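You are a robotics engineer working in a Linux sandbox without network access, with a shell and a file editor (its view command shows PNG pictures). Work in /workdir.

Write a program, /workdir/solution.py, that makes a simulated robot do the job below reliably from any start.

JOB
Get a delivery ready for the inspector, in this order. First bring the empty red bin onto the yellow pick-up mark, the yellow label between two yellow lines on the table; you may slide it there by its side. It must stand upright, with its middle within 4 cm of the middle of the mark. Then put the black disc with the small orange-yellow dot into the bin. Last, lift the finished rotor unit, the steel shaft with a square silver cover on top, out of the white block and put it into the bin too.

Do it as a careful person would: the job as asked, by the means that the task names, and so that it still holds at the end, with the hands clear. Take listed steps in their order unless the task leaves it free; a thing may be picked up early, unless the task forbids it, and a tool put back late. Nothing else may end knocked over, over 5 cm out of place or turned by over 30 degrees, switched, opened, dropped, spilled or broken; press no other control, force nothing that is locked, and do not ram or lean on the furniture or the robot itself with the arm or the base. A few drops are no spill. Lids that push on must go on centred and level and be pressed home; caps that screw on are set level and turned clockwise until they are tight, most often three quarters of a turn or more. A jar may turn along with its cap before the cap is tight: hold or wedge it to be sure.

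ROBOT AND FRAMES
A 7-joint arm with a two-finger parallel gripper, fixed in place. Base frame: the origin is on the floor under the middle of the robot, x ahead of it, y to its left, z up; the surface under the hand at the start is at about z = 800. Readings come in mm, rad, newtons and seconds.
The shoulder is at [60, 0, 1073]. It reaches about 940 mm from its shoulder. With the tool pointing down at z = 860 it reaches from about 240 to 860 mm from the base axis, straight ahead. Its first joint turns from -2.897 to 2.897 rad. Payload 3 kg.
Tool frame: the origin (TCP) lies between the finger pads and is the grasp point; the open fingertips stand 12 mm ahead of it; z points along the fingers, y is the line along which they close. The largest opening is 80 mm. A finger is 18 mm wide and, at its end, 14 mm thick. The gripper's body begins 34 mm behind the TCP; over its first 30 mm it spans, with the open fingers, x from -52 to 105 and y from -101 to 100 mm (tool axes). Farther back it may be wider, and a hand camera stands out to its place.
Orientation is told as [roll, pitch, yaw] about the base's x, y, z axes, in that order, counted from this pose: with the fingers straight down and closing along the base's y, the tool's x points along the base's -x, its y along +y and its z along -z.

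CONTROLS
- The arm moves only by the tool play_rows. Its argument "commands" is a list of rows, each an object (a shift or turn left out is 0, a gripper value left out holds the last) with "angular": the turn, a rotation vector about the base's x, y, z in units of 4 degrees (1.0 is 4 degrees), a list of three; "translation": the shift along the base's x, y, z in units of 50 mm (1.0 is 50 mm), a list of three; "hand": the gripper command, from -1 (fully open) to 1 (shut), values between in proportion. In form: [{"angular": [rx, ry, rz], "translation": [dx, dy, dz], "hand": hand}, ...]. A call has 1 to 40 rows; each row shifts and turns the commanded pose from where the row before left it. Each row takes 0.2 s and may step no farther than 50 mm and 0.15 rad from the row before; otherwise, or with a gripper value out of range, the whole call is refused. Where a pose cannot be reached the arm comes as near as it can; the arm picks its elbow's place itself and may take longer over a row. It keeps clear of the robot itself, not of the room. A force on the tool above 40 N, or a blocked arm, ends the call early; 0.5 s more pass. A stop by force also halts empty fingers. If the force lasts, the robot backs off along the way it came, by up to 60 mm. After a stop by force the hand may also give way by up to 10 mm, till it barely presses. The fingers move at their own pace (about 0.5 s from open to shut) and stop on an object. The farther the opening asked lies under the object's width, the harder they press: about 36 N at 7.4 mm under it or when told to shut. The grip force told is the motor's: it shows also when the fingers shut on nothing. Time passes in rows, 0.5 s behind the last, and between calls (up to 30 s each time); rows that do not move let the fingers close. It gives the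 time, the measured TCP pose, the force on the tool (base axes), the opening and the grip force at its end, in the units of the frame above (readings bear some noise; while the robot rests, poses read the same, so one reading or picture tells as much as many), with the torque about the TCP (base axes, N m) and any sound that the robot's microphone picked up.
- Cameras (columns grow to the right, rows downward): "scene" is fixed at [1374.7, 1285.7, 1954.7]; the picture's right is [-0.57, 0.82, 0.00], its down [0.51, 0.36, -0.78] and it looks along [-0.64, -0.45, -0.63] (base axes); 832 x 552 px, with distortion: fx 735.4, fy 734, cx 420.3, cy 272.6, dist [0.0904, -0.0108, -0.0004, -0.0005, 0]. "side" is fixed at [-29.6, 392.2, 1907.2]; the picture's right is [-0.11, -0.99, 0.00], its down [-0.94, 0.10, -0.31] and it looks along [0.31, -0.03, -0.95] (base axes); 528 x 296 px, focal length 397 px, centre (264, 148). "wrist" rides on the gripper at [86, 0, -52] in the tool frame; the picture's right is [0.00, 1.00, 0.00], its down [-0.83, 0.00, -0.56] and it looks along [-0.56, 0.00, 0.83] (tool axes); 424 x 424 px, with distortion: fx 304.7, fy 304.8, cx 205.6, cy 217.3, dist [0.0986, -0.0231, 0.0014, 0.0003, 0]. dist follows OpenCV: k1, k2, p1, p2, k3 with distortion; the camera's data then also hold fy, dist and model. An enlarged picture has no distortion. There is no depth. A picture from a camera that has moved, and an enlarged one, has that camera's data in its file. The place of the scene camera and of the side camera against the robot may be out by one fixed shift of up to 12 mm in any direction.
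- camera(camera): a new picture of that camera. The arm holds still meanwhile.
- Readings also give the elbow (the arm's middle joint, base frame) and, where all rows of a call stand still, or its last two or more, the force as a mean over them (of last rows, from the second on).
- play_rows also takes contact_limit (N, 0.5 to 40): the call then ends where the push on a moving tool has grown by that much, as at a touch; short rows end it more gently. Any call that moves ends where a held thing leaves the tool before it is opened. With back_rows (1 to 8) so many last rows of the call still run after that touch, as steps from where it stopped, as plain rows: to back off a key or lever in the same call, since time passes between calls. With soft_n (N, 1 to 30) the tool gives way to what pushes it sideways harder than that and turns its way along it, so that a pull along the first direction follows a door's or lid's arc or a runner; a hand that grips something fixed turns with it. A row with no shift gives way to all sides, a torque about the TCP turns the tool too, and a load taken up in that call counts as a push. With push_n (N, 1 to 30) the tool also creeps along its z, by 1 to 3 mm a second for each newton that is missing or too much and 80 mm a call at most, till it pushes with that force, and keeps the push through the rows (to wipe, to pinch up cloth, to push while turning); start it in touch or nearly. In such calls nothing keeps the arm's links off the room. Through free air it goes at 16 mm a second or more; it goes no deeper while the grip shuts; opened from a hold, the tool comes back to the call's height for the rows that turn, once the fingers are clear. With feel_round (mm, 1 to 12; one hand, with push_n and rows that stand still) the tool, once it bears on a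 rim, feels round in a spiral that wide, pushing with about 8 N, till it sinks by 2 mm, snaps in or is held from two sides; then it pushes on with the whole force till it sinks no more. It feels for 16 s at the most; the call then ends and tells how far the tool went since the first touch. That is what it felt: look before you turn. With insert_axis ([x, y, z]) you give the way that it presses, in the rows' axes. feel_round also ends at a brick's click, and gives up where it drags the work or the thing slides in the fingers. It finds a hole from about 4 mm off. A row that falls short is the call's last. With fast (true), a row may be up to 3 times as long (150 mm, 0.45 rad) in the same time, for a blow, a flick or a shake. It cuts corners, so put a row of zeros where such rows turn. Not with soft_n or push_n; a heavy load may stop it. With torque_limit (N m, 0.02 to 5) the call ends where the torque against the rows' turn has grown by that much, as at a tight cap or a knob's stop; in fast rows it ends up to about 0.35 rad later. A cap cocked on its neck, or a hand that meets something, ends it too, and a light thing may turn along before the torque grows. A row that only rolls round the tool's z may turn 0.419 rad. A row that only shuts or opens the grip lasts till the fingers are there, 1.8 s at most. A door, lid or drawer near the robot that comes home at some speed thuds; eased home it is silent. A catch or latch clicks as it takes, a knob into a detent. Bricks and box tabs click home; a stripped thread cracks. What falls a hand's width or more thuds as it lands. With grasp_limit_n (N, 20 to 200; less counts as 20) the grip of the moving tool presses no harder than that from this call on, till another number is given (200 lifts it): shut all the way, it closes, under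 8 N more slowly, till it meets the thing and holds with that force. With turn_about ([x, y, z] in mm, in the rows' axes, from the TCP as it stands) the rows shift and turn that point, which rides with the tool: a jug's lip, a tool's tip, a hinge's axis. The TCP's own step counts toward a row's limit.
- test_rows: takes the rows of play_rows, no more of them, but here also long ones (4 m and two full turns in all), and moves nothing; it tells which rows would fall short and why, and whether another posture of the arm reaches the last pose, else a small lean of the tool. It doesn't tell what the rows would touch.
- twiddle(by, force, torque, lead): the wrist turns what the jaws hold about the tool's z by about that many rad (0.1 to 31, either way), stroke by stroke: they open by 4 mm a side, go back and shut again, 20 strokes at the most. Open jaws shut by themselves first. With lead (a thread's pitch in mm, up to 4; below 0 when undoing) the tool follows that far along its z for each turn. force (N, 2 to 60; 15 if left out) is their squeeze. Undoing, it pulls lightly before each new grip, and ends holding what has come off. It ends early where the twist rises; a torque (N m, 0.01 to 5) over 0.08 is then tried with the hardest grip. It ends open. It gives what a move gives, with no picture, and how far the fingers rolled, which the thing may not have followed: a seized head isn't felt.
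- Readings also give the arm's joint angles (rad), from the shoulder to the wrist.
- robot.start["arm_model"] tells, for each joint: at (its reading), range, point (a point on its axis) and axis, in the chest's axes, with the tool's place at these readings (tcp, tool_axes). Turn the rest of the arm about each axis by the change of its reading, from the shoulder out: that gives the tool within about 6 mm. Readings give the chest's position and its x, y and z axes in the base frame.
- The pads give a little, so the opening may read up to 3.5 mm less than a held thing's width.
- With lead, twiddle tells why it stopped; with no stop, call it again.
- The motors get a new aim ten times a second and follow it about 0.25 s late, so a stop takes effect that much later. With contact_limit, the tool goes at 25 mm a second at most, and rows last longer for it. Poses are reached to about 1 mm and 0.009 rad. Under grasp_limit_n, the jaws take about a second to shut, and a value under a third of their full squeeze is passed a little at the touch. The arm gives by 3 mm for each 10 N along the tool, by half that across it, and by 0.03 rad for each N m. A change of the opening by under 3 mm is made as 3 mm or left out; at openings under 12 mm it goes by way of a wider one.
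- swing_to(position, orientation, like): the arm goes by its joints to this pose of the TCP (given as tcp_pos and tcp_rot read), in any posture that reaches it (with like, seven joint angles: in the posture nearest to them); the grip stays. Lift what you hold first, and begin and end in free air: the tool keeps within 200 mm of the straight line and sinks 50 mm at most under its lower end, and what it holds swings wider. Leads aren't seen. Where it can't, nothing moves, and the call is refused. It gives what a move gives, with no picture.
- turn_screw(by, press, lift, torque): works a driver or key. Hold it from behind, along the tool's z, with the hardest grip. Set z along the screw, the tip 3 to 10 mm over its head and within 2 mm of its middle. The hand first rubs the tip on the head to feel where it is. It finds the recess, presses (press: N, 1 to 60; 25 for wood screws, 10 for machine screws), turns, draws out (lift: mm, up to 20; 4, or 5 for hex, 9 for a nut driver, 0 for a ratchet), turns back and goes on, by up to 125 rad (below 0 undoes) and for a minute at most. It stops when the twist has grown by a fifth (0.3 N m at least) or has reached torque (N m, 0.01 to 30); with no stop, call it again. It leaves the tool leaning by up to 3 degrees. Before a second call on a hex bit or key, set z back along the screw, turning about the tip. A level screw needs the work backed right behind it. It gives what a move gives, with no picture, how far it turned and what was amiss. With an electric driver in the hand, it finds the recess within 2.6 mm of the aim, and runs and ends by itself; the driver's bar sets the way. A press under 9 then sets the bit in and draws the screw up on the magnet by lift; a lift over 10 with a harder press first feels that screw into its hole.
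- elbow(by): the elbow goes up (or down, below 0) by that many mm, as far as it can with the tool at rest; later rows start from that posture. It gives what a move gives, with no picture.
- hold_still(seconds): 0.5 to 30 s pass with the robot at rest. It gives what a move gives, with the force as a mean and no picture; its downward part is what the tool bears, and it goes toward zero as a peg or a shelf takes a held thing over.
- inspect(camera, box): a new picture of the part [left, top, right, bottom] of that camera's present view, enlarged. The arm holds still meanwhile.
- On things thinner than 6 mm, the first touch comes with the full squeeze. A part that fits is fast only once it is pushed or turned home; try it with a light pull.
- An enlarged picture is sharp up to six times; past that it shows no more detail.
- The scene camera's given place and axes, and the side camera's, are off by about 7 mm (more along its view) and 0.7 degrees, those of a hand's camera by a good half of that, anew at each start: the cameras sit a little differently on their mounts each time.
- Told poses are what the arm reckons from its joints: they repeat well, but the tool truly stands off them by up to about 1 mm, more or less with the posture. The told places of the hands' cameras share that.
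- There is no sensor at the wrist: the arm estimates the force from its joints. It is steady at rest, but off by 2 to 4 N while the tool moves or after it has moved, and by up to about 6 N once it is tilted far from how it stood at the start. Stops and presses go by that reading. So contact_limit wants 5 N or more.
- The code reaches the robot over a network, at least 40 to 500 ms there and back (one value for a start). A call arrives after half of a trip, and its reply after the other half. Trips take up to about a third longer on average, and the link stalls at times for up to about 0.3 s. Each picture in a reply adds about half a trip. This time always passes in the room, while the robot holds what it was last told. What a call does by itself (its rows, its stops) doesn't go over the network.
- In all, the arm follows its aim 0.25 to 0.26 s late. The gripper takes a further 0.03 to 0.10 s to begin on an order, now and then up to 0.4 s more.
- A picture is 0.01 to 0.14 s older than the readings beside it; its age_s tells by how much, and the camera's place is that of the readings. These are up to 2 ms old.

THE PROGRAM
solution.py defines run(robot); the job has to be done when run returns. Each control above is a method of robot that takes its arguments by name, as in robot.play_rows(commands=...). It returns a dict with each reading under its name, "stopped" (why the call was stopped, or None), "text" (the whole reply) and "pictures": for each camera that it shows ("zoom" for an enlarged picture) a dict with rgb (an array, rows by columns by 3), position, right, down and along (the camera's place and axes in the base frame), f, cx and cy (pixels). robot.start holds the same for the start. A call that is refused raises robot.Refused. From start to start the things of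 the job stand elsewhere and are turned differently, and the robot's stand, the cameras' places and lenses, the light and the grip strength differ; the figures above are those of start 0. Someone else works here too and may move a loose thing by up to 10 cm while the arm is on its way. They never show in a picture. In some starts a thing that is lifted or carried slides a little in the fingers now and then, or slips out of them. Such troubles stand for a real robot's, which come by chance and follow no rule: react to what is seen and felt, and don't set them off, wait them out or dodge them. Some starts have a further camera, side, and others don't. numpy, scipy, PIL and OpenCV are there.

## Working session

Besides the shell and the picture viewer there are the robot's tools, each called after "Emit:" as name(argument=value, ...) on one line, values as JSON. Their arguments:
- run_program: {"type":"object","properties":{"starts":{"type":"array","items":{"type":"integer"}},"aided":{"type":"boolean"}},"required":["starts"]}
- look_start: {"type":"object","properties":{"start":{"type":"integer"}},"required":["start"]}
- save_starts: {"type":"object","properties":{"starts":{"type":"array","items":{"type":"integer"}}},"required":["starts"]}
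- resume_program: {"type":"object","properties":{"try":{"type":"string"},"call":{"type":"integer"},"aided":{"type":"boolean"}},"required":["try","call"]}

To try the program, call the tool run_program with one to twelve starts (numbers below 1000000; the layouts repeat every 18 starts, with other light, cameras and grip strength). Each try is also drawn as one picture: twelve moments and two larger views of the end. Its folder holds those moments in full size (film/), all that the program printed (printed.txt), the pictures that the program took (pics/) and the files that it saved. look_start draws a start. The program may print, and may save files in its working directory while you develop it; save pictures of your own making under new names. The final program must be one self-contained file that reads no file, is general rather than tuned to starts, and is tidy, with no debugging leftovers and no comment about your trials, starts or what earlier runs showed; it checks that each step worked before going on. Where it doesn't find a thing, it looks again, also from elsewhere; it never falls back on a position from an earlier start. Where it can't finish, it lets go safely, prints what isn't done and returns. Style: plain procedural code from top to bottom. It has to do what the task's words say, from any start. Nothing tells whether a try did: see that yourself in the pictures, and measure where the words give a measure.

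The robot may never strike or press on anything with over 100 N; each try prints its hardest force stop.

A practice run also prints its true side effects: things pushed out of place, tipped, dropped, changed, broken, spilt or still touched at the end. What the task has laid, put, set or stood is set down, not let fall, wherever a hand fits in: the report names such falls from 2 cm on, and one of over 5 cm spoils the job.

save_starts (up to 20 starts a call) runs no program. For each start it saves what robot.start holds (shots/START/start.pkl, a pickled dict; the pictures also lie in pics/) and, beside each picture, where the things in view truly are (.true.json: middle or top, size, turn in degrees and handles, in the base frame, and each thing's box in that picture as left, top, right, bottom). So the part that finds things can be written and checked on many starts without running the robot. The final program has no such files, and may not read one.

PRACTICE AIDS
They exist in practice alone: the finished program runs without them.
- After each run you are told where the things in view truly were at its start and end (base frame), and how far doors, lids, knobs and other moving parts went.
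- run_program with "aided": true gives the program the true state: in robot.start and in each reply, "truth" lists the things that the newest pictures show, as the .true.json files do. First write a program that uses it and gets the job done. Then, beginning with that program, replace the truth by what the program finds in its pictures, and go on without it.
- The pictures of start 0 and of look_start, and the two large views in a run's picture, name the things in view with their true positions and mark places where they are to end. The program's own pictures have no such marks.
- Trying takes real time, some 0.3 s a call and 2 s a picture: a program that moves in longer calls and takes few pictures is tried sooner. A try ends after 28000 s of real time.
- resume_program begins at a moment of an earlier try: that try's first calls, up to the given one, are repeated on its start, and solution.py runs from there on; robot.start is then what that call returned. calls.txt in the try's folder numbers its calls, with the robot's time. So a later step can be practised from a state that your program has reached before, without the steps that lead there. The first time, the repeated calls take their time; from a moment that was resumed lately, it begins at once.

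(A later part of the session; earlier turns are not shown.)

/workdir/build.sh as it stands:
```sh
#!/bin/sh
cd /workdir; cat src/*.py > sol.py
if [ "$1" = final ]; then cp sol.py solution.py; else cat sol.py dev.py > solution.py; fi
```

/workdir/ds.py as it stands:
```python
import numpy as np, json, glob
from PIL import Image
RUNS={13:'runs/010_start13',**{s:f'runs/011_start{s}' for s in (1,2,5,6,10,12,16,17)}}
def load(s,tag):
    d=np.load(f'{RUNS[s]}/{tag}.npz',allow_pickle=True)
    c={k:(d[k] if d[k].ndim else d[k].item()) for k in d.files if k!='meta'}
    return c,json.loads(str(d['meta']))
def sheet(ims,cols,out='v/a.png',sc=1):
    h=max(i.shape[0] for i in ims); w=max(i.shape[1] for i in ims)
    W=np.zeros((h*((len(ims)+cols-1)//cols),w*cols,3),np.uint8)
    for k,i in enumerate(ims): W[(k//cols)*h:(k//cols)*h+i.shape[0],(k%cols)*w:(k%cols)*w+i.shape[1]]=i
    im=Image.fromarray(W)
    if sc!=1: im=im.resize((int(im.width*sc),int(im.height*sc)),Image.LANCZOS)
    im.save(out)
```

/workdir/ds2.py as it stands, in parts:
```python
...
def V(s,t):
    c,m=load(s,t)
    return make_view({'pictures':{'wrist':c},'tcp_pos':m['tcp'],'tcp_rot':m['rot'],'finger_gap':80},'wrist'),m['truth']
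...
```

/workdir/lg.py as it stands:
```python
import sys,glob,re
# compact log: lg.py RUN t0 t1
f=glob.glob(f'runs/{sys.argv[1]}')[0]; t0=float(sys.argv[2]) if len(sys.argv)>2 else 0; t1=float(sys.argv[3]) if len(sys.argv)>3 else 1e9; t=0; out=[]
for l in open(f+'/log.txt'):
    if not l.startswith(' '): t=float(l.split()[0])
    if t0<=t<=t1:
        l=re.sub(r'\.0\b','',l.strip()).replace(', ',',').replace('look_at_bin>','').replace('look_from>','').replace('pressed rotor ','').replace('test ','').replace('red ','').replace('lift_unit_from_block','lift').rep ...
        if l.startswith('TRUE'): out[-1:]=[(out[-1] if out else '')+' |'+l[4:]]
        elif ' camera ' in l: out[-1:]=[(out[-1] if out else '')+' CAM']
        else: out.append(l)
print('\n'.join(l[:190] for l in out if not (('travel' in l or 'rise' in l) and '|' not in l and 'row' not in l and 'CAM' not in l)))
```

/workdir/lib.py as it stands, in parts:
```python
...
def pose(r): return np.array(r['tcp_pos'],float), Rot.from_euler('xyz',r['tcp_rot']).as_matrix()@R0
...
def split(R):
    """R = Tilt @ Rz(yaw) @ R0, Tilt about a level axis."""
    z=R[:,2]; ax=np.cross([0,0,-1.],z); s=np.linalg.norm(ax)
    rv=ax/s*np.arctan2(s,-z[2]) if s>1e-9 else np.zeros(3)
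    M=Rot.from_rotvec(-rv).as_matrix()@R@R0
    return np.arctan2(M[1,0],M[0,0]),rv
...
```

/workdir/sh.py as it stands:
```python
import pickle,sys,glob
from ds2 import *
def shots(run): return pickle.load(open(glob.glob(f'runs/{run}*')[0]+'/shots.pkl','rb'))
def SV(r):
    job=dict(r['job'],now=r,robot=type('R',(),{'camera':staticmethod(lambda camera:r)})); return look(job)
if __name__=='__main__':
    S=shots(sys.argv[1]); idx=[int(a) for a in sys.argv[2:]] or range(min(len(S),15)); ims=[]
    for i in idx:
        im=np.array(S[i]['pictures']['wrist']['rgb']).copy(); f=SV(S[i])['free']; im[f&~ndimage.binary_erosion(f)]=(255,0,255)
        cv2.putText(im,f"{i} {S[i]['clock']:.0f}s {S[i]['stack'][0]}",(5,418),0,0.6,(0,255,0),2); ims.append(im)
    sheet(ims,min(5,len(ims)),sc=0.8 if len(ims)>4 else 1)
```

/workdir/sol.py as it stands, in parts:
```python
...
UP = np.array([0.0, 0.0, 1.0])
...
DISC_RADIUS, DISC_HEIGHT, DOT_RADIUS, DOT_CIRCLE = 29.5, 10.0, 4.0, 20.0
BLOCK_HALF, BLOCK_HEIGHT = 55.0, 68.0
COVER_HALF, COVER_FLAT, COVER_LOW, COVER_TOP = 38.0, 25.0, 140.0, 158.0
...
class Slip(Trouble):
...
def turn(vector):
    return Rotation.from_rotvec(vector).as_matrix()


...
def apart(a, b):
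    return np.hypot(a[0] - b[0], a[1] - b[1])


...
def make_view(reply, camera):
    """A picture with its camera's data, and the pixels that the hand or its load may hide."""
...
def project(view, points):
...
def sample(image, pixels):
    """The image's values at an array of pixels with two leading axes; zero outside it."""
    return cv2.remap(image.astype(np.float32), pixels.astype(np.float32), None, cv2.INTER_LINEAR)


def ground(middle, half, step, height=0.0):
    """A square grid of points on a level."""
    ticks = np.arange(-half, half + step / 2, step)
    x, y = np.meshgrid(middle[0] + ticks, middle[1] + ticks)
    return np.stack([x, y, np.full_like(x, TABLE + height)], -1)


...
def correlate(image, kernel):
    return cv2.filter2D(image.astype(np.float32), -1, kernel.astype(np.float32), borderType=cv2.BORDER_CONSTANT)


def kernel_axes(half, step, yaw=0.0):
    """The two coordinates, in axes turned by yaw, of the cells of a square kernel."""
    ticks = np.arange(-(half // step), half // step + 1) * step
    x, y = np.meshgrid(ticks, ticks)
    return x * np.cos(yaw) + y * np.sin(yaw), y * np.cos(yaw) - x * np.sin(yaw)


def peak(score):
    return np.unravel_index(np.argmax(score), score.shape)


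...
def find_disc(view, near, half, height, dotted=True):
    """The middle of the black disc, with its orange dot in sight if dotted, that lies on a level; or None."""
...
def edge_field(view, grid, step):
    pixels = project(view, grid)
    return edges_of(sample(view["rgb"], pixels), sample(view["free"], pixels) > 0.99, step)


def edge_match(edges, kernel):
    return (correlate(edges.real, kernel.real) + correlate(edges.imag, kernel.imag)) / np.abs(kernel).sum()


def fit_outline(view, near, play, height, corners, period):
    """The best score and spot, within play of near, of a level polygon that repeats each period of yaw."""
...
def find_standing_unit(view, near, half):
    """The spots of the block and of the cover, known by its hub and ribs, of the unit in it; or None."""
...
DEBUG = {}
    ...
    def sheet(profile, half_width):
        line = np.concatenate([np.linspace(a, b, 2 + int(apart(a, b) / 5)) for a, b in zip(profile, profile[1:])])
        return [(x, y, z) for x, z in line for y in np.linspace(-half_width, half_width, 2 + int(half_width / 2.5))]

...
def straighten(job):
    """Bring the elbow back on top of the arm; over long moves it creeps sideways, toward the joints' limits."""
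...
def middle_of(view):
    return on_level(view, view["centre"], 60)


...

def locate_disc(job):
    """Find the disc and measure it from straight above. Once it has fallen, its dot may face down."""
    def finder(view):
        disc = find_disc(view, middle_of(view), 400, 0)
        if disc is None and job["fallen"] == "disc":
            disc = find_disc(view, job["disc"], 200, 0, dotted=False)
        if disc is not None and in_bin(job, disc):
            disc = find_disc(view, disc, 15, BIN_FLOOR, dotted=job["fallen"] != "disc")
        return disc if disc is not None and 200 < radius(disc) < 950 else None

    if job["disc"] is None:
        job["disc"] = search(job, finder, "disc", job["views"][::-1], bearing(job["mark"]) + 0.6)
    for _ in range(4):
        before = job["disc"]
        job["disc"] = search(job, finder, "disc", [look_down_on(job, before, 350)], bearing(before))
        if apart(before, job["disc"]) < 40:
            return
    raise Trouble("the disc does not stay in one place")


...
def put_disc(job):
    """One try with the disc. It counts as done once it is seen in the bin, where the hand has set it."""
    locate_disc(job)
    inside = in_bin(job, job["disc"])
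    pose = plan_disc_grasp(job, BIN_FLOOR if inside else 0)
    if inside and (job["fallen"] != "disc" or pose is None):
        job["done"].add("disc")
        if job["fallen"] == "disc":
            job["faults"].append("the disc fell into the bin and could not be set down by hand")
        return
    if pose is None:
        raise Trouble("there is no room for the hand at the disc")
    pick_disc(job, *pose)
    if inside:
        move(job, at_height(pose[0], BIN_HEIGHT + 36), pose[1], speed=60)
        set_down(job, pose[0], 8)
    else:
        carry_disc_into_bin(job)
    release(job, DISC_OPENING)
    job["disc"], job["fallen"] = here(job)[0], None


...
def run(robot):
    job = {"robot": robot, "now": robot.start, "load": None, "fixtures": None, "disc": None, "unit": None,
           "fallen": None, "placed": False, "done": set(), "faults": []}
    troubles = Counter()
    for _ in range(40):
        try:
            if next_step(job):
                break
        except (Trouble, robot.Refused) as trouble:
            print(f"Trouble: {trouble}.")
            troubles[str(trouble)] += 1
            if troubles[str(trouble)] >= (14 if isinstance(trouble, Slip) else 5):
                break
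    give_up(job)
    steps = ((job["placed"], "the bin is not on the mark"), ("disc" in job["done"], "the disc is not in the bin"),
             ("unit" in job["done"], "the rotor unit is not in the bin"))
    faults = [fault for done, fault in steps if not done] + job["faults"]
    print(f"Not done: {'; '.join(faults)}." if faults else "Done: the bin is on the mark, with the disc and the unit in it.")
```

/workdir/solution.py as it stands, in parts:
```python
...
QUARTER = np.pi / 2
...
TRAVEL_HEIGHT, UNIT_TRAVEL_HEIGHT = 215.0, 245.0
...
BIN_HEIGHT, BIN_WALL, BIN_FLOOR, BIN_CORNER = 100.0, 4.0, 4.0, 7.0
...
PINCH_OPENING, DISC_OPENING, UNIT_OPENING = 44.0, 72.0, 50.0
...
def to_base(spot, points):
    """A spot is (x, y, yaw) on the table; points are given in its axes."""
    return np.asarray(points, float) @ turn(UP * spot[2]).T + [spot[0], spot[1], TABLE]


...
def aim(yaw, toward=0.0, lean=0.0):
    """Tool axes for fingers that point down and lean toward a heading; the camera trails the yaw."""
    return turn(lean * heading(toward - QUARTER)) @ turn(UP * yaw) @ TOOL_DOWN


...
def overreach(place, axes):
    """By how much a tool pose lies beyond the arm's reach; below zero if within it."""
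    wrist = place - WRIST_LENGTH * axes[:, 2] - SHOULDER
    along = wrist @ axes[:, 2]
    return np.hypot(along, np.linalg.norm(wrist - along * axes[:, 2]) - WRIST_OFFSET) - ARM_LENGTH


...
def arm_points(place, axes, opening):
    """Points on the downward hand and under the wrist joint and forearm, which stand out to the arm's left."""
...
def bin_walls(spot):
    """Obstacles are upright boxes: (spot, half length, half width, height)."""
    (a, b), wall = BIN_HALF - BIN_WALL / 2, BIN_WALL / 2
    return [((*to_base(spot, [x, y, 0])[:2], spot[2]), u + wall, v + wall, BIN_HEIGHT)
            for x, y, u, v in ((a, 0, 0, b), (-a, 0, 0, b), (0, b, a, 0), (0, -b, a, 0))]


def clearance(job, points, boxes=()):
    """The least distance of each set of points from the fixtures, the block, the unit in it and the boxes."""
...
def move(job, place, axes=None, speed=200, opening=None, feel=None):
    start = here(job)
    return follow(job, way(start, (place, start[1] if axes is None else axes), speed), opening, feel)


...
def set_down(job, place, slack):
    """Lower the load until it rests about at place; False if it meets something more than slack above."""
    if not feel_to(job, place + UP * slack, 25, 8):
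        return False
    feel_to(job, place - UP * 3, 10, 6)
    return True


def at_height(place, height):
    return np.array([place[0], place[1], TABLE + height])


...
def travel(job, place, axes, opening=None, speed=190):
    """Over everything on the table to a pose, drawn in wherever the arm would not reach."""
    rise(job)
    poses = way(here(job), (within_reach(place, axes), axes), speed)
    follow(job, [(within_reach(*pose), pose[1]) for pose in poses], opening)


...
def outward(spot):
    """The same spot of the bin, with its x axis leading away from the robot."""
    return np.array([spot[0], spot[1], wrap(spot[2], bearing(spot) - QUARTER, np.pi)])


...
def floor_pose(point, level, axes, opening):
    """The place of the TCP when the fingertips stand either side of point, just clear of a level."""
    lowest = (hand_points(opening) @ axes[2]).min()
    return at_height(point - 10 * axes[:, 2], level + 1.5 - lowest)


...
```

```bash
cd /workdir && cat > slips.py <<'E'
import glob,re,sys,numpy as np
rows=[]
for f in sorted(glob.glob('runs/*/log.txt')):
    if len(sys.argv)>1 and f[5:8]<sys.argv[1]: continue
    hold=None
    for l in open(f):
        if 'DROP' in l: hold=None
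        m=re.match(r'([\d.]+) (\S+) (\S+) p\[(.*?)\] F\[.*?\] g([\d.]+)/(\d+)(.*)',l)
        if not m: continue
        t,fn,p,g=float(m[1]),m[2],np.array(eval(m[4]),float),float(m[5])
        if fn.endswith('grasp') and g>1.5: hold=dict(t=t,p=p,d=0,kind='bin' if g<9 else 'disc' if g>50 else 'unit0' if 'block' in fn else 'unit1',F=m[6],run=f[5:-8],tp=t)
        elif hold:
            hold['d']+=np.linalg.norm(p-hold['p']); hold['p']=p
            if 'left the tool' in l or (g<1.0 and 'release' not in fn): rows.append((hold['kind'],1,hold['run'],hold['F'],round(hold['tp']-hold['t'],1),round(t-hold['t'],1),round(hold['d']),fn.split('>')[-1],round(p[2]-800))); hold=None
            elif 'release' in fn: rows.append((hold['kind'],0,hold['run'],hold['F'],0,round(t-hold['t'],1),round(hold['d']),'',0)); hold=None
            else: hold['tp']=t
for k in('bin','disc','unit0','unit1'):
    R=[r for r in rows if r[0]==k]; print(k,'grasps',len(R),'slips',sum(r[1] for r in R))
    print('   ','; '.join(f"{r[2].replace('_start','/')} t{r[5]} d{r[6]} z{r[8]}" for r in sorted((r for r in R if r[1]),key=lambda r:r[5])))
E
python slips.py
```

```text
bin grasps 20 slips 0
    
disc grasps 23 slips 14
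    016/15 t1.8 d58 z72; 016/15 t1.8 d53 z66; 016/5 t1.8 d52 z68; 016/5 t2.2 d66 z82; 021/4 t2.2 d85 z98; 016/15 t3.0 d111 z125; 016/15 t4.0 d173 z187; 021/11 t4.2 d201 z216; 021/11 t7.4 d269 z215; 016/15 t7.6 d608 z215; 021/11 t7.7 d514 z215; 021/4 t8.3 d430 z215; 021/4 t13.7 d466 z215; 021/4 t15.3 d662 z57
unit0 grasps 4 slips 0
    
unit1 grasps 3 slips 0
    
```

```bash
cd /workdir && ./build.sh && sed -i 's/"fixtures": None, "disc": None/"fixtures": None, "disc": np.array([820., 70, 806])/; s/"fallen": None, "placed"/"fallen": "disc", "placed"/; s/"done": set()/"done": {"unit"}/' solution.py && python - <<'P'
s=open('solution.py').read()
a='''        set_down(job, pose[0], 8)
'''
assert a in s
s=s.replace(a,'''        spot = outward(job["bin"]); axes = aim(spot[2] + QUARTER)
        p = floor_pose(to_base(spot, [-5, -32, 0]), BIN_FLOOR, axes, DISC_OPENING)
        print(clearance(job, arm_points(p, axes, DISC_OPENING), bin_walls(spot)), overreach(p, axes))
        travel(job, at_height(p, TRAVEL_HEIGHT), axes)
        move(job, at_height(p, 125), axes); print(set_down(job, p, 10))
''')
open('solution.py','w').write(s)
P
```

```text
(no output)
```

Emit:
resume_program(try="021_start13", call=52, aided=true)

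```text
start 13: the program ran to its end; ended at 229 s after 34 calls; force stops 0; side effects: none; picture: runs/027_start13/film.png
truly, at the start (base frame, mm): red bin middle [794.0, 172.0, 850.0], turned 2.0 degrees; yellow pick-up mark top [812.0, 40.0, 800.0], turned -90.0 degrees; test disc middle [379.0, 540.0, 806.0], turned -109.0 degrees; pressed rotor unit middle [527.0, 442.0, 886.0], turned -90.0 degrees; arbor press ram middle [710.0, -200.0, 1123.0], slid to 0.0 (shut 0.0, open 39.0); bench scale tare button middle [374.0, -128.0, 819.0], slid to -0.0 (shut 0.0, open 2.0); bench scale middle [460.0, -73.0, 809.0], turned -90.0 degrees; arbor press lever middle [716.0, -245.0, 1228.0], turned to -0.0 degrees (shut 0.0, open 90.0)
truly, at the end (base frame, mm): red bin middle [814.0, 40.0, 850.0], turned -90.0 degrees; yellow pick-up mark top [812.0, 40.0, 800.0], turned -90.0 degrees; test disc middle [810.0, 9.0, 810.0], turned -49.0 degrees; pressed rotor unit middle [527.0, 442.0, 886.0], turned -90.0 degrees; arbor press ram middle [710.0, -200.0, 1123.0], slid to 0.0 (shut 0.0, open 39.0); arbor press lever middle [716.0, -245.0, 1228.0], turned to -0.0 degrees (shut 0.0, open 90.0); bench scale middle [460.0, -73.0, 809.0], turned -90.0 degrees
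truly, parts that move: arbor press ram slides from 0 (shut) to 39 (open) mm: 0 at the start, 0 to 0 on the way, 0 at the end; bench scale tare button slides from 0 (shut) to 2 (open) mm: -0 at the start, -0 to -0 on the way, -0 at the end; arbor press lever turns from 0 (shut) to 90 (open) degrees: -0 at the start, -0 to -0 on the way, -0 at the end; red emergency stop slides from 0 (shut) to 8 (open) mm: 0 at the start, 0 to 0 on the way, 0 at the end; back cover of the pressed unit turns from 0 (shut) to 360 (open) degrees: 0 at the start, 0 to 0 on the way, 0 at the end
1.8633899812498558 -47.92541142561845
True
Done: the bin is on the mark, with the disc and the unit in it.
```

```bash
cd /workdir
python lst.py | cut -c1-200; cat ds2.py | head -40; ls shots/0 shots/0/pics
```

```text
0 tcp [367.4, 381.1, 1133.2] [0.0, 0.002, -0.002] chest [0.1, -0.0, 1073.1] ['scene', 'wrist', 'side'] [1374.7 1285.7 1954.7] (552, 832, 3) (424, 424, 3) 304.7
    mark [546.0, 603.0, 800.0] -45.0 robot in mark frame [  40. -812.]
      | bin [-174. -136.] 850.0 y3.0 r710 | disc [ -11. -462.] 806.0 y174.0 r354 | unit [-331. -286.] 886.0 y0.0 r644 | scale [ 184. -352.] 809.0 y0.0 r482 | ram [ 240. -103.] 1123.0 y0.0 r737 []
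1 tcp [393.3, 124.7, 1111.6] [0.0, 0.0, 0.0] chest [0.1, 0.0, 1073.0] ['scene', 'wrist', 'side'] [1650.7  356.5 1730.4] (552, 832, 3) (424, 424, 3) 304.7
    mark [812.0, -10.0, 800.0] -90.0 robot in mark frame [ -10. -812.]
      | bin [-150. -136.] 850.0 y84.0 r690 | disc [-563. -390.] 806.0 y236.0 r696 | unit [-434. -285.] 886.0 y0.0 r676 | scale [  81. -352.] 809.0 y0.0 r469 ['white unit stand']
2 tcp [25.9, 510.0, 1163.8] [0.0, 0.0, 0.001] chest [-0.2, 0.1, 1073.2] ['scene', 'wrist', 'side'] [ 872.2  310.8 1716.9] (552, 832, 3) (424, 424, 3) 304.7
    mark [616.0, 603.0, 800.0] -45.0 robot in mark frame [  -9. -862.]
      | bin [-183. -255.] 850.0 y-75.0 r631 | disc [-424. -412.] 806.0 y181.0 r612 | unit [-384. -285.] 886.0 y0.0 r688 ['white unit stand', 'press power switch']
3 tcp [423.8, 258.0, 1122.8] [0.0, 0.0, 0.0] chest [0.0, -0.0, 1072.9] ['scene', 'wrist', 'side'] [ 742.3 -583.6 1666.4] (552, 832, 3) (424, 424, 3) 304.7
    mark [581.0, 567.0, 800.0] -45.0 robot in mark frame [ -10. -812.]
      | bin [  13. -392.] 850.0 y223.0 r421 | disc [-255. -450.] 806.0 y-128.0 r437 | unit [-245. -285.] 886.0 y0.0 r577 | scale [ 270. -352.] 809.0 y0.0 r538 | ram [ 240. -101.] 1123.0 y0.0 r753 []
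4 tcp [390.7, 287.9, 1127.9] [0.0, 0.002, -0.002] chest [0.2, -0.1, 1073.1] ['scene', 'wrist', 'side'] [1614.   323.8 1754.2] (552, 832, 3) (424, 424, 3) 304.7
    mark [812.0, 40.0, 800.0] -90.0 robot in mark frame [  40. -812.]
      | bin [-206. -416.] 850.0 y75.0 r466 | disc [-540. -416.] 806.0 y103.0 r702 | unit [-432. -285.] 886.0 y0.0 r707 ['white unit stand', 'red emergency stop', 'press power switch']
5 tcp [394.9, 139.6, 1133.6] [0.0, 0.0, -0.002] chest [0.2, -0.1, 1073.2] ['scene', 'wrist', 'side'] [ -80.2  903.7 1575.6] (552, 832, 3) (424, 424, 3) 304.7
    mark [617.0, 602.0, 800.0] -45.0 robot in mark frame [ -11. -862.]
      | bin [  34. -235.] 850.0 y56.0 r629 | disc [-226. -383.] 806.0 y179.0 r525 | unit [-209. -285.] 886.0 y0.0 r610 | scale [ 307. -352.] 809.0 y0.0 r601 | ram [ 239. -102.] 1123.0 y0.0 r800 ['gaug
6 tcp [220.4, 431.1, 1202.0] [0.0, 0.0, 0.001] chest [0.1, -0.1, 1073.0] ['scene', 'wrist', 'side'] [ 703.4  -93.  1533.4] (552, 832, 3) (424, 424, 3) 304.7
    mark [581.0, 638.0, 800.0] -45.0 robot in mark frame [  40. -862.]
      | bin [ -22. -136.] 850.0 y-100.0 r728 | disc [-337. -405.] 806.0 y-62.0 r593 | unit [-230. -285.] 886.0 y0.0 r637 ['white unit stand']
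7 tcp [202.5, 521.1, 1150.5] [0.0, 0.0, 0.0] chest [-0.1, 0.0, 1073.1] ['scene', 'wrist', 'side'] [ 975.9  176.3 1988.3] (552, 832, 3) (424, 424, 3) 304.7
    mark [581.0, 638.0, 800.0] -45.0 robot in mark frame [  40. -862.]
      | bin [ -79. -345.] 850.0 y17.0 r531 | disc [-253. -260.] 806.0 y38.0 r669 | unit [-372. -286.] 886.0 y0.0 r709 ['white unit stand', 'red emergency stop', 'press power switch']
8 tcp [-37.5, 483.8, 1114.4] [0.0, 0.0, 0.0] chest [0.2, -0.0, 1073.1] ['scene', 'wrist', 'side'] [ 872.5  694.6 1608.9] (552, 832, 3) (424, 424, 3) 304.7
    mark [510.0, 567.0, 800.0] -45.0 robot in mark frame [  40. -762.]
      | bin [ -90. -214.] 850.0 y168.0 r563 | disc [-291. -394.] 806.0 y-80.0 r495 | unit [-345. -284.] 886.0 y0.0 r613 ['white unit stand', 'press power switch', 'red emergency stop', 'counter reset 
9 tcp [207.0, 403.2, 1122.8] [0.0, 0.0, 0.002] chest [0.0, -0.1, 1072.8] ['scene', 'wrist', 'side'] [ 689.9 -263.6 1461.7] (552, 832, 3) (424, 424, 3) 304.7
    mark [616.0, 603.0, 800.0] -45.0 robot in mark frame [  -9. -862.]
      | bin [ -38. -308.] 850.0 y-91.0 r554 | disc [ -74. -457.] 806.0 y191.0 r410 | unit [-274. -313.] 886.0 y0.0 r610 ['white unit stand']
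10 tcp [104.6, 455.9, 1121.4] [0.0, 0.0, 0.0] chest [0.1, 0.0, 1073.0] ['scene', 'wrist', 'side'] [ 587.  1348.7 1947.2] (552, 832, 3) (424, 424, 3) 304.7
    mark [581.0, 638.0, 800.0] -45.0 robot in mark frame [  40. -862.]
      | bin [-100. -337.] 850.0 y17.0 r544 | disc [-261. -271.] 806.0 y-15.0 r663 | unit [-371. -285.] 886.0 y0.0 r709 ['white unit stand']
11 tcp [-35.7, 412.0, 1144.8] [0.002, 0.0, 0.0] chest [0.0, -0.0, 1073.1] ['scene', 'wrist', 'side'] [ 742.6  450.3 1782.4] (552, 832, 3) (424, 424, 3) 304.7
    mark [546.0, 673.0, 800.0] -45.0 robot in mark frame [  90. -862.]
      | bin [-233. -101.] 850.0 y-78.0 r826 | disc [-129. -431.] 806.0 y-26.0 r483 | unit [-415. -285.] 886.0 y0.0 r767 []
12 tcp [341.8, 357.7, 1182.7] [-0.002, 0.0, 0.004] chest [-0.1, -0.1, 1072.9] ['scene', 'wrist', 'side'] [ 746.2  -76.5 1612.3] (552, 832, 3) (424, 424, 3) 304.7
    mark [581.0, 567.0, 800.0] -45.0 robot in mark frame [ -10. -812.]
      | bin [-76. -86.] 850.0 y96.0 r729 | disc [-385. -455.] 806.0 y-4.0 r518 | unit [-356. -285.] 886.0 y0.0 r630 | scale [ 159. -351.] 809.0 y0.0 r490 | ram [ 240. -101.] 1123.0 y0.0 r753 []
13 tcp [386.8, -15.1, 1191.5] [0.0, 0.0, 0.0] chest [-0.1, -0.0, 1072.8] ['scene', 'wrist', 'side'] [  50.1  678.2 1743.4] (552, 832, 3) (424, 424, 3) 304.7
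    mark [812.0, 40.0, 800.0] -90.0 robot in mark frame [  40. -812.]
      | bin [-132.  -18.] 850.0 y92.0 r812 | disc [-500. -433.] 806.0 y-19.0 r660 | unit [-402. -285.] 886.0 y0.0 r688 | scale [ 113. -352.] 809.0 y0.0 r466 | ram [ 240. -102.] 1123.0 y0.0 r738 []
14 tcp [346.0, -162.4, 1131.4] [0.0, 0.0, 0.0] chest [0.2, 0.2, 1073.1] ['scene', 'wrist', 'side'] [ 140.2  773.8 1537.9] (552, 832, 3) (424, 424, 3) 304.7
    mark [762.0, 90.0, 800.0] -90.0 robot in mark frame [  90. -762.]
      | bin [   3. -152.] 850.0 y60.0 r616 | disc [-318. -423.] 806.0 y49.0 r530 | unit [-241. -285.] 886.0 y0.0 r581 | scale [ 274. -352.] 809.0 y0.0 r449 | ram [ 240. -102.] 1123.0 y0.0 r677 ['gauge
15 tcp [465.5, 144.5, 1135.3] [0.0, 0.0, 0.0] chest [-0.1, -0.2, 1073.0] ['scene', 'wrist', 'side'] [ 620.1 -545.  1769.9] (552, 832, 3) (424, 424, 3) 304.7
    mark [511.0, 638.0, 800.0] -45.0 robot in mark frame [  90. -812.]
      | bin [ 114. -334.] 850.0 y-12.0 r479 | disc [-187. -467.] 806.0 y80.0 r443 | unit [-197. -286.] 886.0 y0.0 r600 | scale [ 319. -353.] 809.0 y0.0 r514 | ram [ 240. -103.] 1123.0 y0.0 r726 ['gaug
16 tcp [-104.7, 473.8, 1136.1] [0.002, 0.0, 0.0] chest [-0.1, -0.1, 1072.8] ['scene', 'wrist', 'side'] [ 936.8  365.4 1626. ] (552, 832, 3) (424, 424, 3) 304.7
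    mark [581.0, 638.0, 800.0] -45.0 robot in mark frame [  40. -862.]
      | bin [-43. -77.] 850.0 y170.0 r789 | disc [-217. -370.] 806.0 y-18.0 r555 | unit [-342. -285.] 886.0 y0.0 r692 ['white unit stand']
17 tcp [342.1, 427.5, 1120.3] [0.0, 0.0, 0.0] chest [0.1, 0.1, 1073.0] ['scene', 'wrist', 'side'] [ 853.5 1041.4 1416.1] (552, 832, 3) (424, 424, 3) 304.7
    mark [511.0, 638.0, 800.0] -45.0 robot in mark frame [  90. -812.]
      | bin [  54. -120.] 850.0 y183.0 r694 | disc [-159. -234.] 806.0 y71.0 r630 | unit [-275. -230.] 886.0 y0.0 r687 | scale [ 240. -296.] 809.0 y0.0 r538 | ram [ 240. -103.] 1123.0 y0.0 r726 ['whit
from ds import *
import sol, time, cv2
from sol import *
def V(s,t):
    c,m=load(s,t)
    return make_view({'pictures':{'wrist':c},'tcp_pos':m['tcp'],'tcp_rot':m['rot'],'finger_gap':80},'wrist'),m['truth']
def tbin(T): b=T['red bin']; return np.array([*b['centre'][:2],np.radians(b['yaw']+90)])
def err(a,b,per=np.pi): return None if a is None else np.round([a[0]-b[0],a[1]-b[1],np.degrees(wrap(a[2]-b[2],-per/2,per))],1).tolist()
shots/0:
pics
start.pkl

shots/0/pics:
000_scene.json
000_scene.png
000_scene.true.json
000_side.json
000_side.png
000_side.true.json
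000_wrist.json
000_wrist.png
000_wrist.true.json
```

```bash
cd /workdir && grep -h "TRUE white" runs/*/log.txt | sort | uniq -c; python lg.py 021_start3 100 135 | cut -c1-150; cat > t9.py <<'E'
# disc finder scores on logged shots
from sh import *
import sol
def ring_score(view, p, height):
    step=1.5; grid=ground(p,45,step,height+DISC_HEIGHT); e=edge_field(view,grid,step); u,v=kernel_axes(36,step); d=np.hypot(u,v); rings=np.exp(2j*np.arctan2(v,u))
    m=edge_match(e,rings*(np.abs(d-DISC_RADIUS)<2.3)); c=m.shape[0]//2
    return m[c-3:c+4,c-3:c+4].max()
for f in sorted(glob.glob('runs/02[1-7]*/shots.pkl')):
    out=[]; T=None
    for i,s in enumerate(pickle.load(open(f,'rb'))):
        for t in (s['truth']['things'] if isinstance(s['truth'],dict) else s['truth']):
            if t['name']=='test disc': T=t
        if 'locate_disc' not in s['stack'] and 'survey' not in s['stack']: continue
        v=SV(s)
        for dotted in (True,False):
            p=find_disc(v,middle_of(v),400,0,dotted=dotted)
            if p is not None:
                e=apart(p,T['centre']) if T else 999
                out.append(f"{i}{'D' if dotted else 'n'}{'+' if e<25 else '-'}{DEBUG['disc'][0]:.2f}/{ring_score(v,p,0):.2f}")
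                if e<25: break
    print(f[5:-10],' '.join(out))
E
./build.sh; python t9.py
```

```text
      2       TRUE white unit stand [110.0, 635.0, 834.0] -45.0 0
      1       TRUE white unit stand [143.0, 672.0, 834.0] -45.0 0
      1       TRUE white unit stand [143.0, 673.0, 834.0] -45.0 0
      1       TRUE white unit stand [170.0, 575.0, 834.0] -45.0 0
      1       TRUE white unit stand [206.0, 539.0, 834.0] -45.0 0
      1       TRUE white unit stand [268.0, 547.0, 834.0] -45.0 0
      2       TRUE white unit stand [268.0, 548.0, 834.0] -45.0 0
      2       TRUE white unit stand [51.0, 765.0, 834.0] -45.0 0
      1       TRUE white unit stand [527.0, 424.0, 834.0] -90.0 0
      6       TRUE white unit stand [527.0, 442.0, 834.0] -90.0 0
      1       TRUE white unit stand [527.0, 470.0, 834.0] -90.0 0
      1       TRUE white unit stand [527.0, 472.0, 834.0] -90.0 0
100.7 carry>set_down>feel_to 10 p[566,586,818] F[1.3,-0.2,0.9] g59.4/33 | disc [567,585,811] 100 2
102.2 release 3 p[566,586,818] F[1.8,-0.1,4.2] g72.4/0 | disc [567,585,810] 100 0
109.2 Lbin>travel 13 p[499,471,1176] F[0.8,-0.3,-1.7] g79.9/0 CAM
113.7 Ldisc>travel 17 p[499,573,1060] F[1.1,0.3,-2.9] g79.9/0 CAM
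119 Lbin>travel 17 p[500,470,1175] F[0.9,-1.7,-0.4] g79.9/0 CAM
121.4 lift>travel 7 p[282,462,1090] F[2.8,0.9,-1.9] g50/0 CAM
124.2 Lbin>travel 7 p[500,471,1176] F[1.4,-0.5,1.2] g79.9/0 CAM
127 lift>travel 8 p[243,502,1090] F[2.4,-2.7,-0.8] g50/0 CAM
128.9 lift 2 p[280,465,1067] F[2.2,-0.6,1] g50/0
132.1 lift 13 p[274,471,1009] F[0.9,1.9,1.4] g50/0
133.4 lift 3 p[262,482,948] F[0.7,1.9,0.7] g50/0
021_start1 0n-0.48/0.12 1n-0.31/0.49 2n-0.38/0.23 3D+1.30/0.91 4D+1.11/0.93 9D+1.45/0.99 12D+0.39/0.19 14n+0.36/0.05
021_start11 0D+1.23/0.98 1D-0.44/0.23 1n-0.90/0.36 2D+1.15/0.98 3D+1.21/0.98 6D+1.34/0.99 8D+1.34/0.98 10D+1.32/0.98 12n+1.23/0.92 13n+1.49/0.99 16n+1.12/0.97 17n+1.48/0.98 20n+0.42/0.98 21n+0.48/0.64 22n+0.48/0.96 23n-0.32/0.48 24n+0.61/0.46 25D-0.43/0.06 25n-0.43/0.06 26n-0.54/0.43 27n+0.53/0.61 28n+0.53/0.94 29n+0.62/0.90 30n+0.52/0.62 31D-0.40/0.08 31n-0.63/0.31 33n-0.50/0.54 34n-0.41/0.29 35n+0.56/0.93 36n+0.58/0.95 37n+0.51/0.53 38D-0.42/0.07 38n-0.47/0.23 40n-0.43/0.51 41n-0.40/0.28 42n+0.58/0.90 43n+0.53/0.97 44n+0.49/0.50 45D-0.45/0.07 45n-0.45/0.07 47n-0.41/0.45 48n-0.39/0.28 49n+0.56/0.91 50n+0.49/0.98 51n-0.49/0.37 52D-0.47/0.07 52n-0.47/0.07
021_start13 0n-0.33/0.44 1n-0.39/0.44 2n-0.39/0.25 3D+1.31/0.95 4D+1.16/0.94 9D+1.46/0.98 12D+0.53/0.97 14D+0.55/0.97 16D+0.54/0.97 18D+0.54/0.98 20D+0.55/0.98
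021_start3 0n-0.31/0.18 1n+0.95/0.66 2n-0.40/0.23 5D+1.39/0.99 7D+1.39/0.99 8D+1.38/0.98 11D+0.52/0.96
021_start4 0D+1.18/0.94 1n-0.42/0.31 2D+1.27/0.96 7D+1.42/0.99 9D+1.42/0.99 11D+1.42/0.99 13D+1.43/0.99 14D+1.39/0.99 17D+0.42/0.98
023_start13 0n-0.38/0.23 1D+0.36/0.96 2D+0.38/0.96 3n-0.39/0.27 4n-0.80/0.34 5D+0.52/0.97 7D+0.52/0.97 9D+0.53/0.97 11D+0.53/0.97 13D+0.52/0.97
024_start13 0n-0.38/0.27 1D+0.36/0.96 2D+0.37/0.96 3n-0.40/0.20 4D+0.53/0.96 6D+0.53/0.97
025_start13 0n-0.38/0.27 1D+0.36/0.96 2D+0.37/0.96 3n-0.41/0.21 4D+0.53/0.96 6D+0.52/0.97
026_start13 0n-0.40/0.28 1D+0.35/0.96 2D+0.37/0.96 3n-0.40/0.25 4D+0.53/0.96 6D+1.45/0.98 9D+0.57/0.97
027_start13 0n-0.40/0.28 1D+0.35/0.96 2D+0.37/0.96 3n-0.39/0.22 4D+0.54/0.96 6D+0.73/0.98
```

```bash
cd /workdir && grep "TRUE pressed\|TRUE white" runs/021_start3/log.txt | head -5; python - <<'P'
from sh import *
for f in sorted(glob.glob('runs/021*/shots.pkl')):
    S=pickle.load(open(f,'rb')); print(f[5:-10],[(i,np.round(s['job']['block'],2).tolist()) for i,s in enumerate(S) if 'block' in s['job'] and (i==0 or 'block' not in S[i-1]['job'] or np.any(S[i-1]['job']['block']!=s['job']['block']))])
S=pickle.load(open('runs/021_start3/shots.pkl','rb'))
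sheet([np.array(S[i]['pictures']['wrist']['rgb']).copy() for i in (0,2,3,13)],4,sc=1)
print([(s['clock'],s['stack'][1:3]) for s in S[:6]])
P
```

```text
      TRUE pressed rotor unit [206.0, 539.0, 886.0] -45.0 0
      TRUE white unit stand [206.0, 539.0, 834.0] -45.0 0
      TRUE pressed rotor unit [207.0, 538.0, 886.0] -45.0 1
      TRUE pressed rotor unit [207.0, 539.0, 965.0] -48.0 1
      TRUE pressed rotor unit [267.0, 478.0, 979.0] -51.0 48
021_start1 [(5, [526.94, 424.47, 1.56]), (17, [527.04, 424.77, 1.56])]
021_start11 [(4, [75.21, 354.58, 0.0])]
021_start13 [(5, [527.25, 443.72, 0.0])]
021_start3 [(3, [237.79, 508.27, 0.78]), (14, [206.47, 538.76, 0.78]), (16, [206.62, 538.41, 0.78])]
021_start4 [(3, [528.39, 471.8, 1.56]), (20, [528.24, 474.28, 1.56])]
[(1.9, ['survey', 'look_from']), (3.9, ['survey', 'look_at_bin']), (10.4, ['survey', 'look_from']), (16.7, ['bring_bin', 'look']), (38.6, ['locate_bin', 'look_at_bin']), (44.6, ['put_disc', 'locate_disc'])]
```

View /workdir/v/a.png

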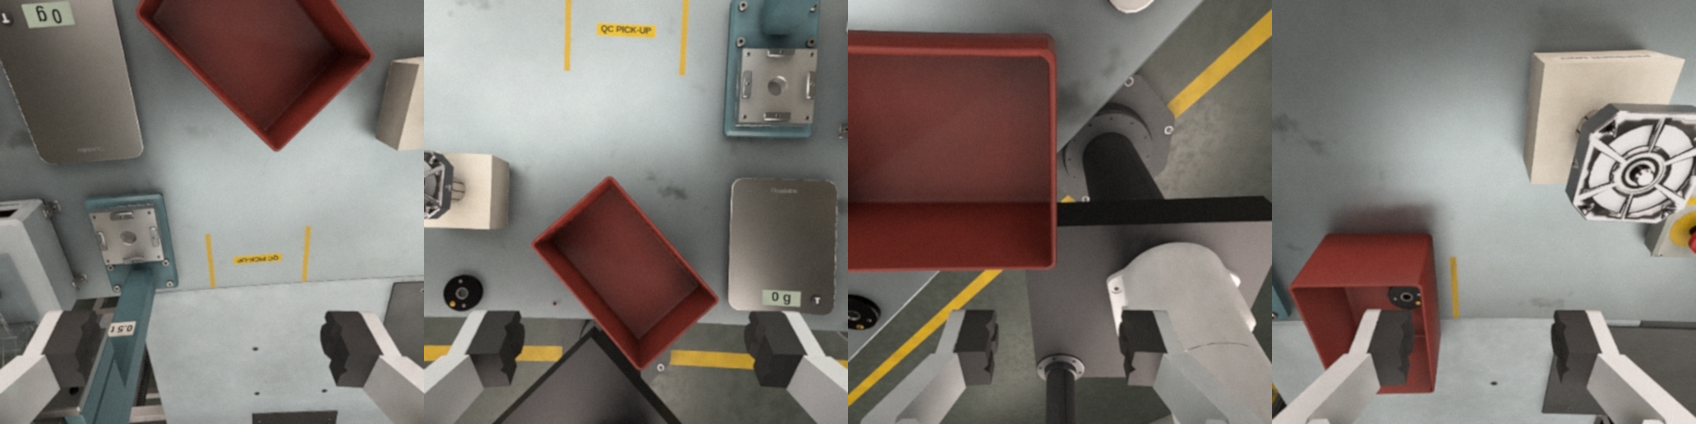

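```bash
cd /workdir && python lg.py 021_start11 0 60 | cut -c1-170 | head -20; grep "TRUE pressed\|TRUE white" runs/021_start11/log.txt | head
```

```text
2.9 survey>travel 11 p[210,436,1241] F[-0.6,0.2,-0.8] g79.9/0 | bin [310,766,850] -123 0 | disc [150,459,806] -71 0 | unit [51,765,886] -45 0 CAM
5.1 survey>travel 6 p[271,643,1178] F[-1.8,-0.3,0.3] g79.9/0 | white unit stand [51,765,834] -45 0 CAM
11.8 survey>travel 29 p[231,521,1227] F[-1.6,0.7,0.5] g79.9/0 CAM
21.4 survey>Lstanding_unit>search>travel 10 p[31,500,1230] F[-0.6,1.2,0.8] g79.9/0 CAM
26.5 bring_bin>travel 14 p[406,700,1015] F[0.4,-0.1,1] g44/0 CAM
28 bring_bin 3 p[408,705,925] F[0.5,0.2,0.9] g44/0
30.9 bring_bin>feel_to 11 p[408,703,874] F[0.7,1.3,0] g44/0
31.9 bring_bin>grasp 1 p[408,704,874] F[0.7,1.3,0] g3.9/23
33.1 bring_bin 3 p[408,703,900] F[0.1,0.4,-4.4] g4.1/23 | bin [311,765,874] -123 1
42.3 bring_bin 23 p[449,574,902] F[-0.7,-0.4,-2.3] g4.1/23 | bin [528,657,877] 136 0
44.2 bring_bin>feel_to 6 p[448,574,875] F[0.2,1.6,-1.8] g4.1/23 | bin [529,656,851] 136 0
46.6 bring_bin>release 7 p[449,574,875] F[0.1,-0.2,0.9] g44/0 | bin [529,656,850] 136 0
52.7 Lbin>travel 12 p[454,549,1175] F[0.7,0.2,-1.7] g79.9/0 CAM
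57.9 Ldisc>travel 20 p[110,468,1060] F[0.3,0.5,1.4] g79.9/0 CAM
      TRUE pressed rotor unit [51.0, 765.0, 886.0] -45.0 0
      TRUE white unit stand [51.0, 765.0, 834.0] -45.0 0
```

```bash
cd /workdir && cat > t10.py <<'E'
# standing unit finder on logged shots: error, cover score, block score
from sh import *
import sol,sys
orig=sol.fit_outline; sc=[]
def fo(*a):
    r=orig(*a); sc.append(r[0]); return r
sol.fit_outline=fo
for f in sorted(glob.glob(f'runs/{sys.argv[1]}*/shots.pkl')):
    out=[]; S=pickle.load(open(f,'rb'))
    T=[t for s in S for t in (s['truth']['things'] if isinstance(s['truth'],dict) else s['truth']) if t['name']=='pressed rotor unit'][0]
    for i,s in enumerate(S[:16]):
        if s['job'].get('cover',0) is None: break
        v=SV(s); r=find_standing_unit(v,middle_of(v),380)
        if r is not None: out.append(f"{i}{s['stack'][1][:3]}:e{apart(r[0],T['centre']):.0f} {sc[-2]:.2f}/{sc[-1]:.2f}")
    print(f[5:-10],' | '.join(out))
E
python t10.py 021; python sh.py 021_start11 2 3
```

```text
021_start1 4sur:e0 0.62/0.42
021_start11 3sur:e411 0.48/0.39 | 9loc:e506 0.41/0.45
021_start13 4sur:e2 0.58/0.42 | 8loc:e473 0.37/0.49 | 11loc:e465 0.36/0.51 | 13loc:e471 0.33/0.58
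021_start3 2sur:e50 0.38/0.48 | 4loc:e350 0.38/0.48 | 5put:e13 0.35/0.60 | 7put:e55 0.54/0.40 | 11put:e340 0.38/0.50 | 12loc:e340 0.33/0.54 | 13put:e1 0.52/0.51 | 15put:e1 0.61/0.43
021_start4 0sur:e2 0.67/0.55 | 2sur:e2 0.65/0.50 | 6loc:e510 0.41/0.44 | 10loc:e497 0.41/0.46 | 12loc:e498 0.39/0.46
```

View /workdir/v/a.png

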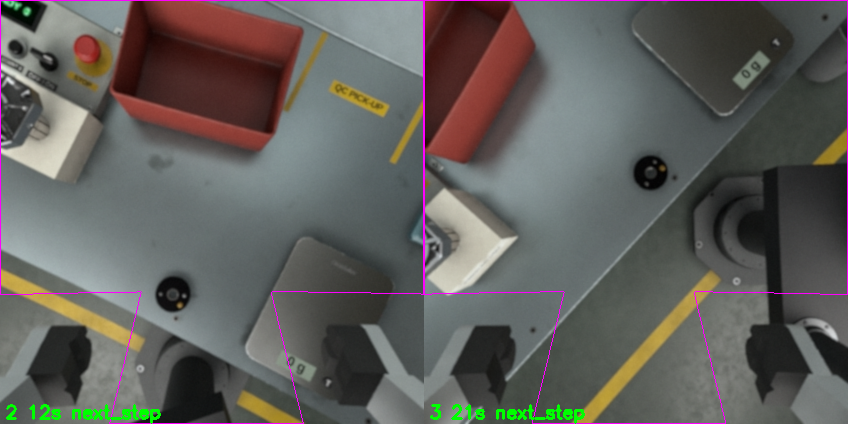

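```bash
cd /workdir && cat ds.py; cat > t11.py <<'E'
from sh import *
import sol,sys
def cands(view,near,half):
    step = 1.5
    grid = ground(near, half + 35, step, COVER_TOP - 2)
    edges = edge_field(view, grid, step)
    u, v = kernel_axes(42, step)
    distance, rings = np.hypot(u, v), np.exp(2j * np.arctan2(v, u))
    wheel = np.minimum(edge_match(edges, rings * (np.abs(distance - 13) < 6)), 2 * edge_match(edges, rings * (np.abs(distance - 35) < 6)))
    busy = correlate(np.abs(edges), (distance<36)/(distance<36).sum())
    seen = correlate(sample(view['free'],project(view,grid)), (distance<42)/(distance<42).sum())
    square = [(x * BLOCK_HALF, y * BLOCK_HALF) for x, y in ((1, 1), (-1, 1), (-1, -1), (1, -1))]
    octagon = [turn(UP * k * QUARTER)[:2, :2] @ [COVER_HALF, y] for k in range(4) for y in (-COVER_FLAT, COVER_FLAT)]
    for _ in range(4):
        if wheel.max() < 0.25: break
        pk=peak(wheel); hub = grid[pk]
        cs, cover = fit_outline(view, hub, 7, COVER_TOP, octagon, QUARTER)
        bs, block = fit_outline(view, hub, 16, BLOCK_HEIGHT, square, QUARTER)
        t=np.linspace(-49,49,15); ring=np.array([[(a,b,68),(b,a,68)] for a in t for b in(-49,49)])
        px=project(view,to_base(block,ring)); val=sample(view['rgb'].min(2),px)[sample(view['free'],px)>0.9]
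        white=np.percentile(val,60)/np.median(view['rgb'].min(2)) if len(val) else 0
        rgb=np.median(sample(view['rgb'],px)[sample(view['free'],px)>0.9],0) if len(val) else np.ones(3); med=np.median(view['rgb'].reshape(-1,3),0)
        yield block,(wheel.max(),cs,bs,busy[pk],seen[pk],white,np.log(rgb[0]/rgb[2]*med[2]/med[0]))
        wheel[np.linalg.norm(grid - hub, axis=2) < 40] = 0
def views():
    for s in range(18):
        for t in 'ABCDU':
            try: v,T=V(s,t)
            except Exception: continue
            U=load(s,'U')[1]['truth'].get('pressed rotor unit')
            if U: yield f'{s}{t}',v,U['centre']
    for f in sorted(glob.glob('runs/021*/shots.pkl')):
        S=pickle.load(open(f,'rb'))
        T=[t for s in S for t in (s['truth']['things'] if isinstance(s['truth'],dict) else s['truth']) if t['name']=='pressed rotor unit'][0]
        for i,s in enumerate(S[:16]):
            if s['job'].get('cover',0) is None: break
            yield f'{f[14:-10]}/{i}',SV(s),T['centre']
R=[]
for n,v,c in views():
    for b,f in cands(v,middle_of(v),380): R.append((n,apart(b,c),*f))
pickle.dump(R,open('v/cands.pkl','wb'))
E
time python t11.py; python - <<'P'
import pickle,numpy as np
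R=pickle.load(open('v/cands.pkl','rb'))
print('name err wheel cover block busy seen white warm')
T=np.array([r[1:] for r in R if r[1]<12 and r[6]>0.97]); print(len(T),'true, in view'); print(np.percentile(T,[0,5,25,50,100],axis=0).round(2))
for r in R:
    if r[1]>=12 and r[3]>0.3 and r[4]>0.3 and r[3]+r[4]>0.8: print(r[0],np.round(r[1:],2).tolist())
P
```

```text
import numpy as np, json, glob
from PIL import Image
RUNS={13:'runs/010_start13',**{s:f'runs/011_start{s}' for s in (1,2,5,6,10,12,16,17)}}
def load(s,tag):
    d=np.load(f'{RUNS[s]}/{tag}.npz',allow_pickle=True)
    c={k:(d[k] if d[k].ndim else d[k].item()) for k in d.files if k!='meta'}
    return c,json.loads(str(d['meta']))
def sheet(ims,cols,out='v/a.png',sc=1):
    h=max(i.shape[0] for i in ims); w=max(i.shape[1] for i in ims)
    W=np.zeros((h*((len(ims)+cols-1)//cols),w*cols,3),np.uint8)
    for k,i in enumerate(ims): W[(k//cols)*h:(k//cols)*h+i.shape[0],(k%cols)*w:(k%cols)*w+i.shape[1]]=i
    im=Image.fromarray(W)
    if sc!=1: im=im.resize((int(im.width*sc),int(im.height*sc)),Image.LANCZOS)
    im.save(out)
name err wheel cover block busy seen white warm
29 true, in view
[[ 0.47  0.35  0.54  0.42  0.78  0.99  1.35  0.  ]
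 [ 1.07  0.42  0.57  0.42  0.79  1.    1.47  0.05]
 [ 1.64  0.52  0.61  0.49  0.82  1.    1.66  0.1 ]
 [ 2.84  0.57  0.64  0.54  0.84  1.    1.76  0.12]
 [11.26  0.65  0.78  0.76  0.87  1.    2.2   0.14]]
5D [14.79, 0.3, 0.41, 0.47, 0.54, 0.66, 1.99, 0.14]
10C [44.56, 0.25, 0.36, 0.45, 0.61, 1.0, 1.08, -0.06]
17C [476.92, 0.32, 0.44, 0.5, 0.49, 1.0, 0.72, -0.03]
11/3 [411.14, 0.35, 0.48, 0.39, 0.65, 1.0, 0.58, -0.07]
11/9 [505.56, 0.25, 0.41, 0.45, 0.51, 1.0, 0.33, 0.79]
13/8 [472.76, 0.26, 0.37, 0.49, 0.49, 1.0, 0.37, 0.61]
13/8 [507.55, 0.25, 0.4, 0.47, 0.54, 1.0, 0.33, 0.72]
13/11 [465.46, 0.27, 0.36, 0.51, 0.62, 1.0, 0.38, 0.59]
13/13 [470.9, 0.25, 0.33, 0.58, 0.58, 1.0, 0.37, 0.55]
3/2 [50.36, 0.29, 0.38, 0.48, 0.64, 0.97, 1.68, -0.02]
3/4 [349.85, 0.3, 0.38, 0.48, 0.53, 1.0, 0.38, 0.63]
3/5 [12.51, 0.33, 0.35, 0.6, 0.46, 0.58, 1.84, 0.09]
3/5 [44.64, 0.29, 0.55, 0.43, 0.58, 1.0, 1.74, -0.04]
3/7 [54.88, 0.3, 0.54, 0.4, 0.58, 1.0, 1.73, -0.04]
3/11 [340.39, 0.27, 0.38, 0.5, 0.64, 1.0, 0.4, 0.56]
3/12 [340.43, 0.37, 0.33, 0.54, 0.75, 1.0, 0.37, 0.62]
3/12 [393.73, 0.25, 0.39, 0.46, 0.58, 1.0, 0.29, 0.77]
4/6 [509.98, 0.33, 0.41, 0.44, 0.49, 1.0, 0.43, 0.59]
4/10 [497.06, 0.29, 0.41, 0.46, 0.48, 1.0, 0.44, 0.54]
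4/12 [497.99, 0.31, 0.39, 0.46, 0.5, 1.0, 0.45, 0.53]
real	1m53.846s
user	1m52.695s
sys	0m1.680s
```

```bash
cd /workdir && python - <<'P'
from sh import *
S=pickle.load(open('runs/021_start4/shots.pkl','rb'))
st=pickle.load(open('shots/4/start.pkl','rb'))
mark=S[5]['job']['mark']
ims=[]
x,y=np.meshgrid(np.arange(-1000,400,1.5),np.arange(300,-600,-1.5))
G=to_base(mark,np.stack([x,y,0*x+10],-1))
for v in (make_view(st,'scene'),SV(S[13])):
    im=sample(v['rgb'],project(v,G)).astype(np.uint8).copy()
    for k in range(-1000,400,200): cv2.putText(im,str(k),(int((k+1000)/1.5),12),0,0.45,(0,255,0),1); cv2.line(im,(int((k+1000)/1.5),0),(int((k+1000)/1.5),600),(0,255,0),1)
    ims.append(im)
sheet(ims,2,sc=0.9)
P
```

```text
(no output)
```

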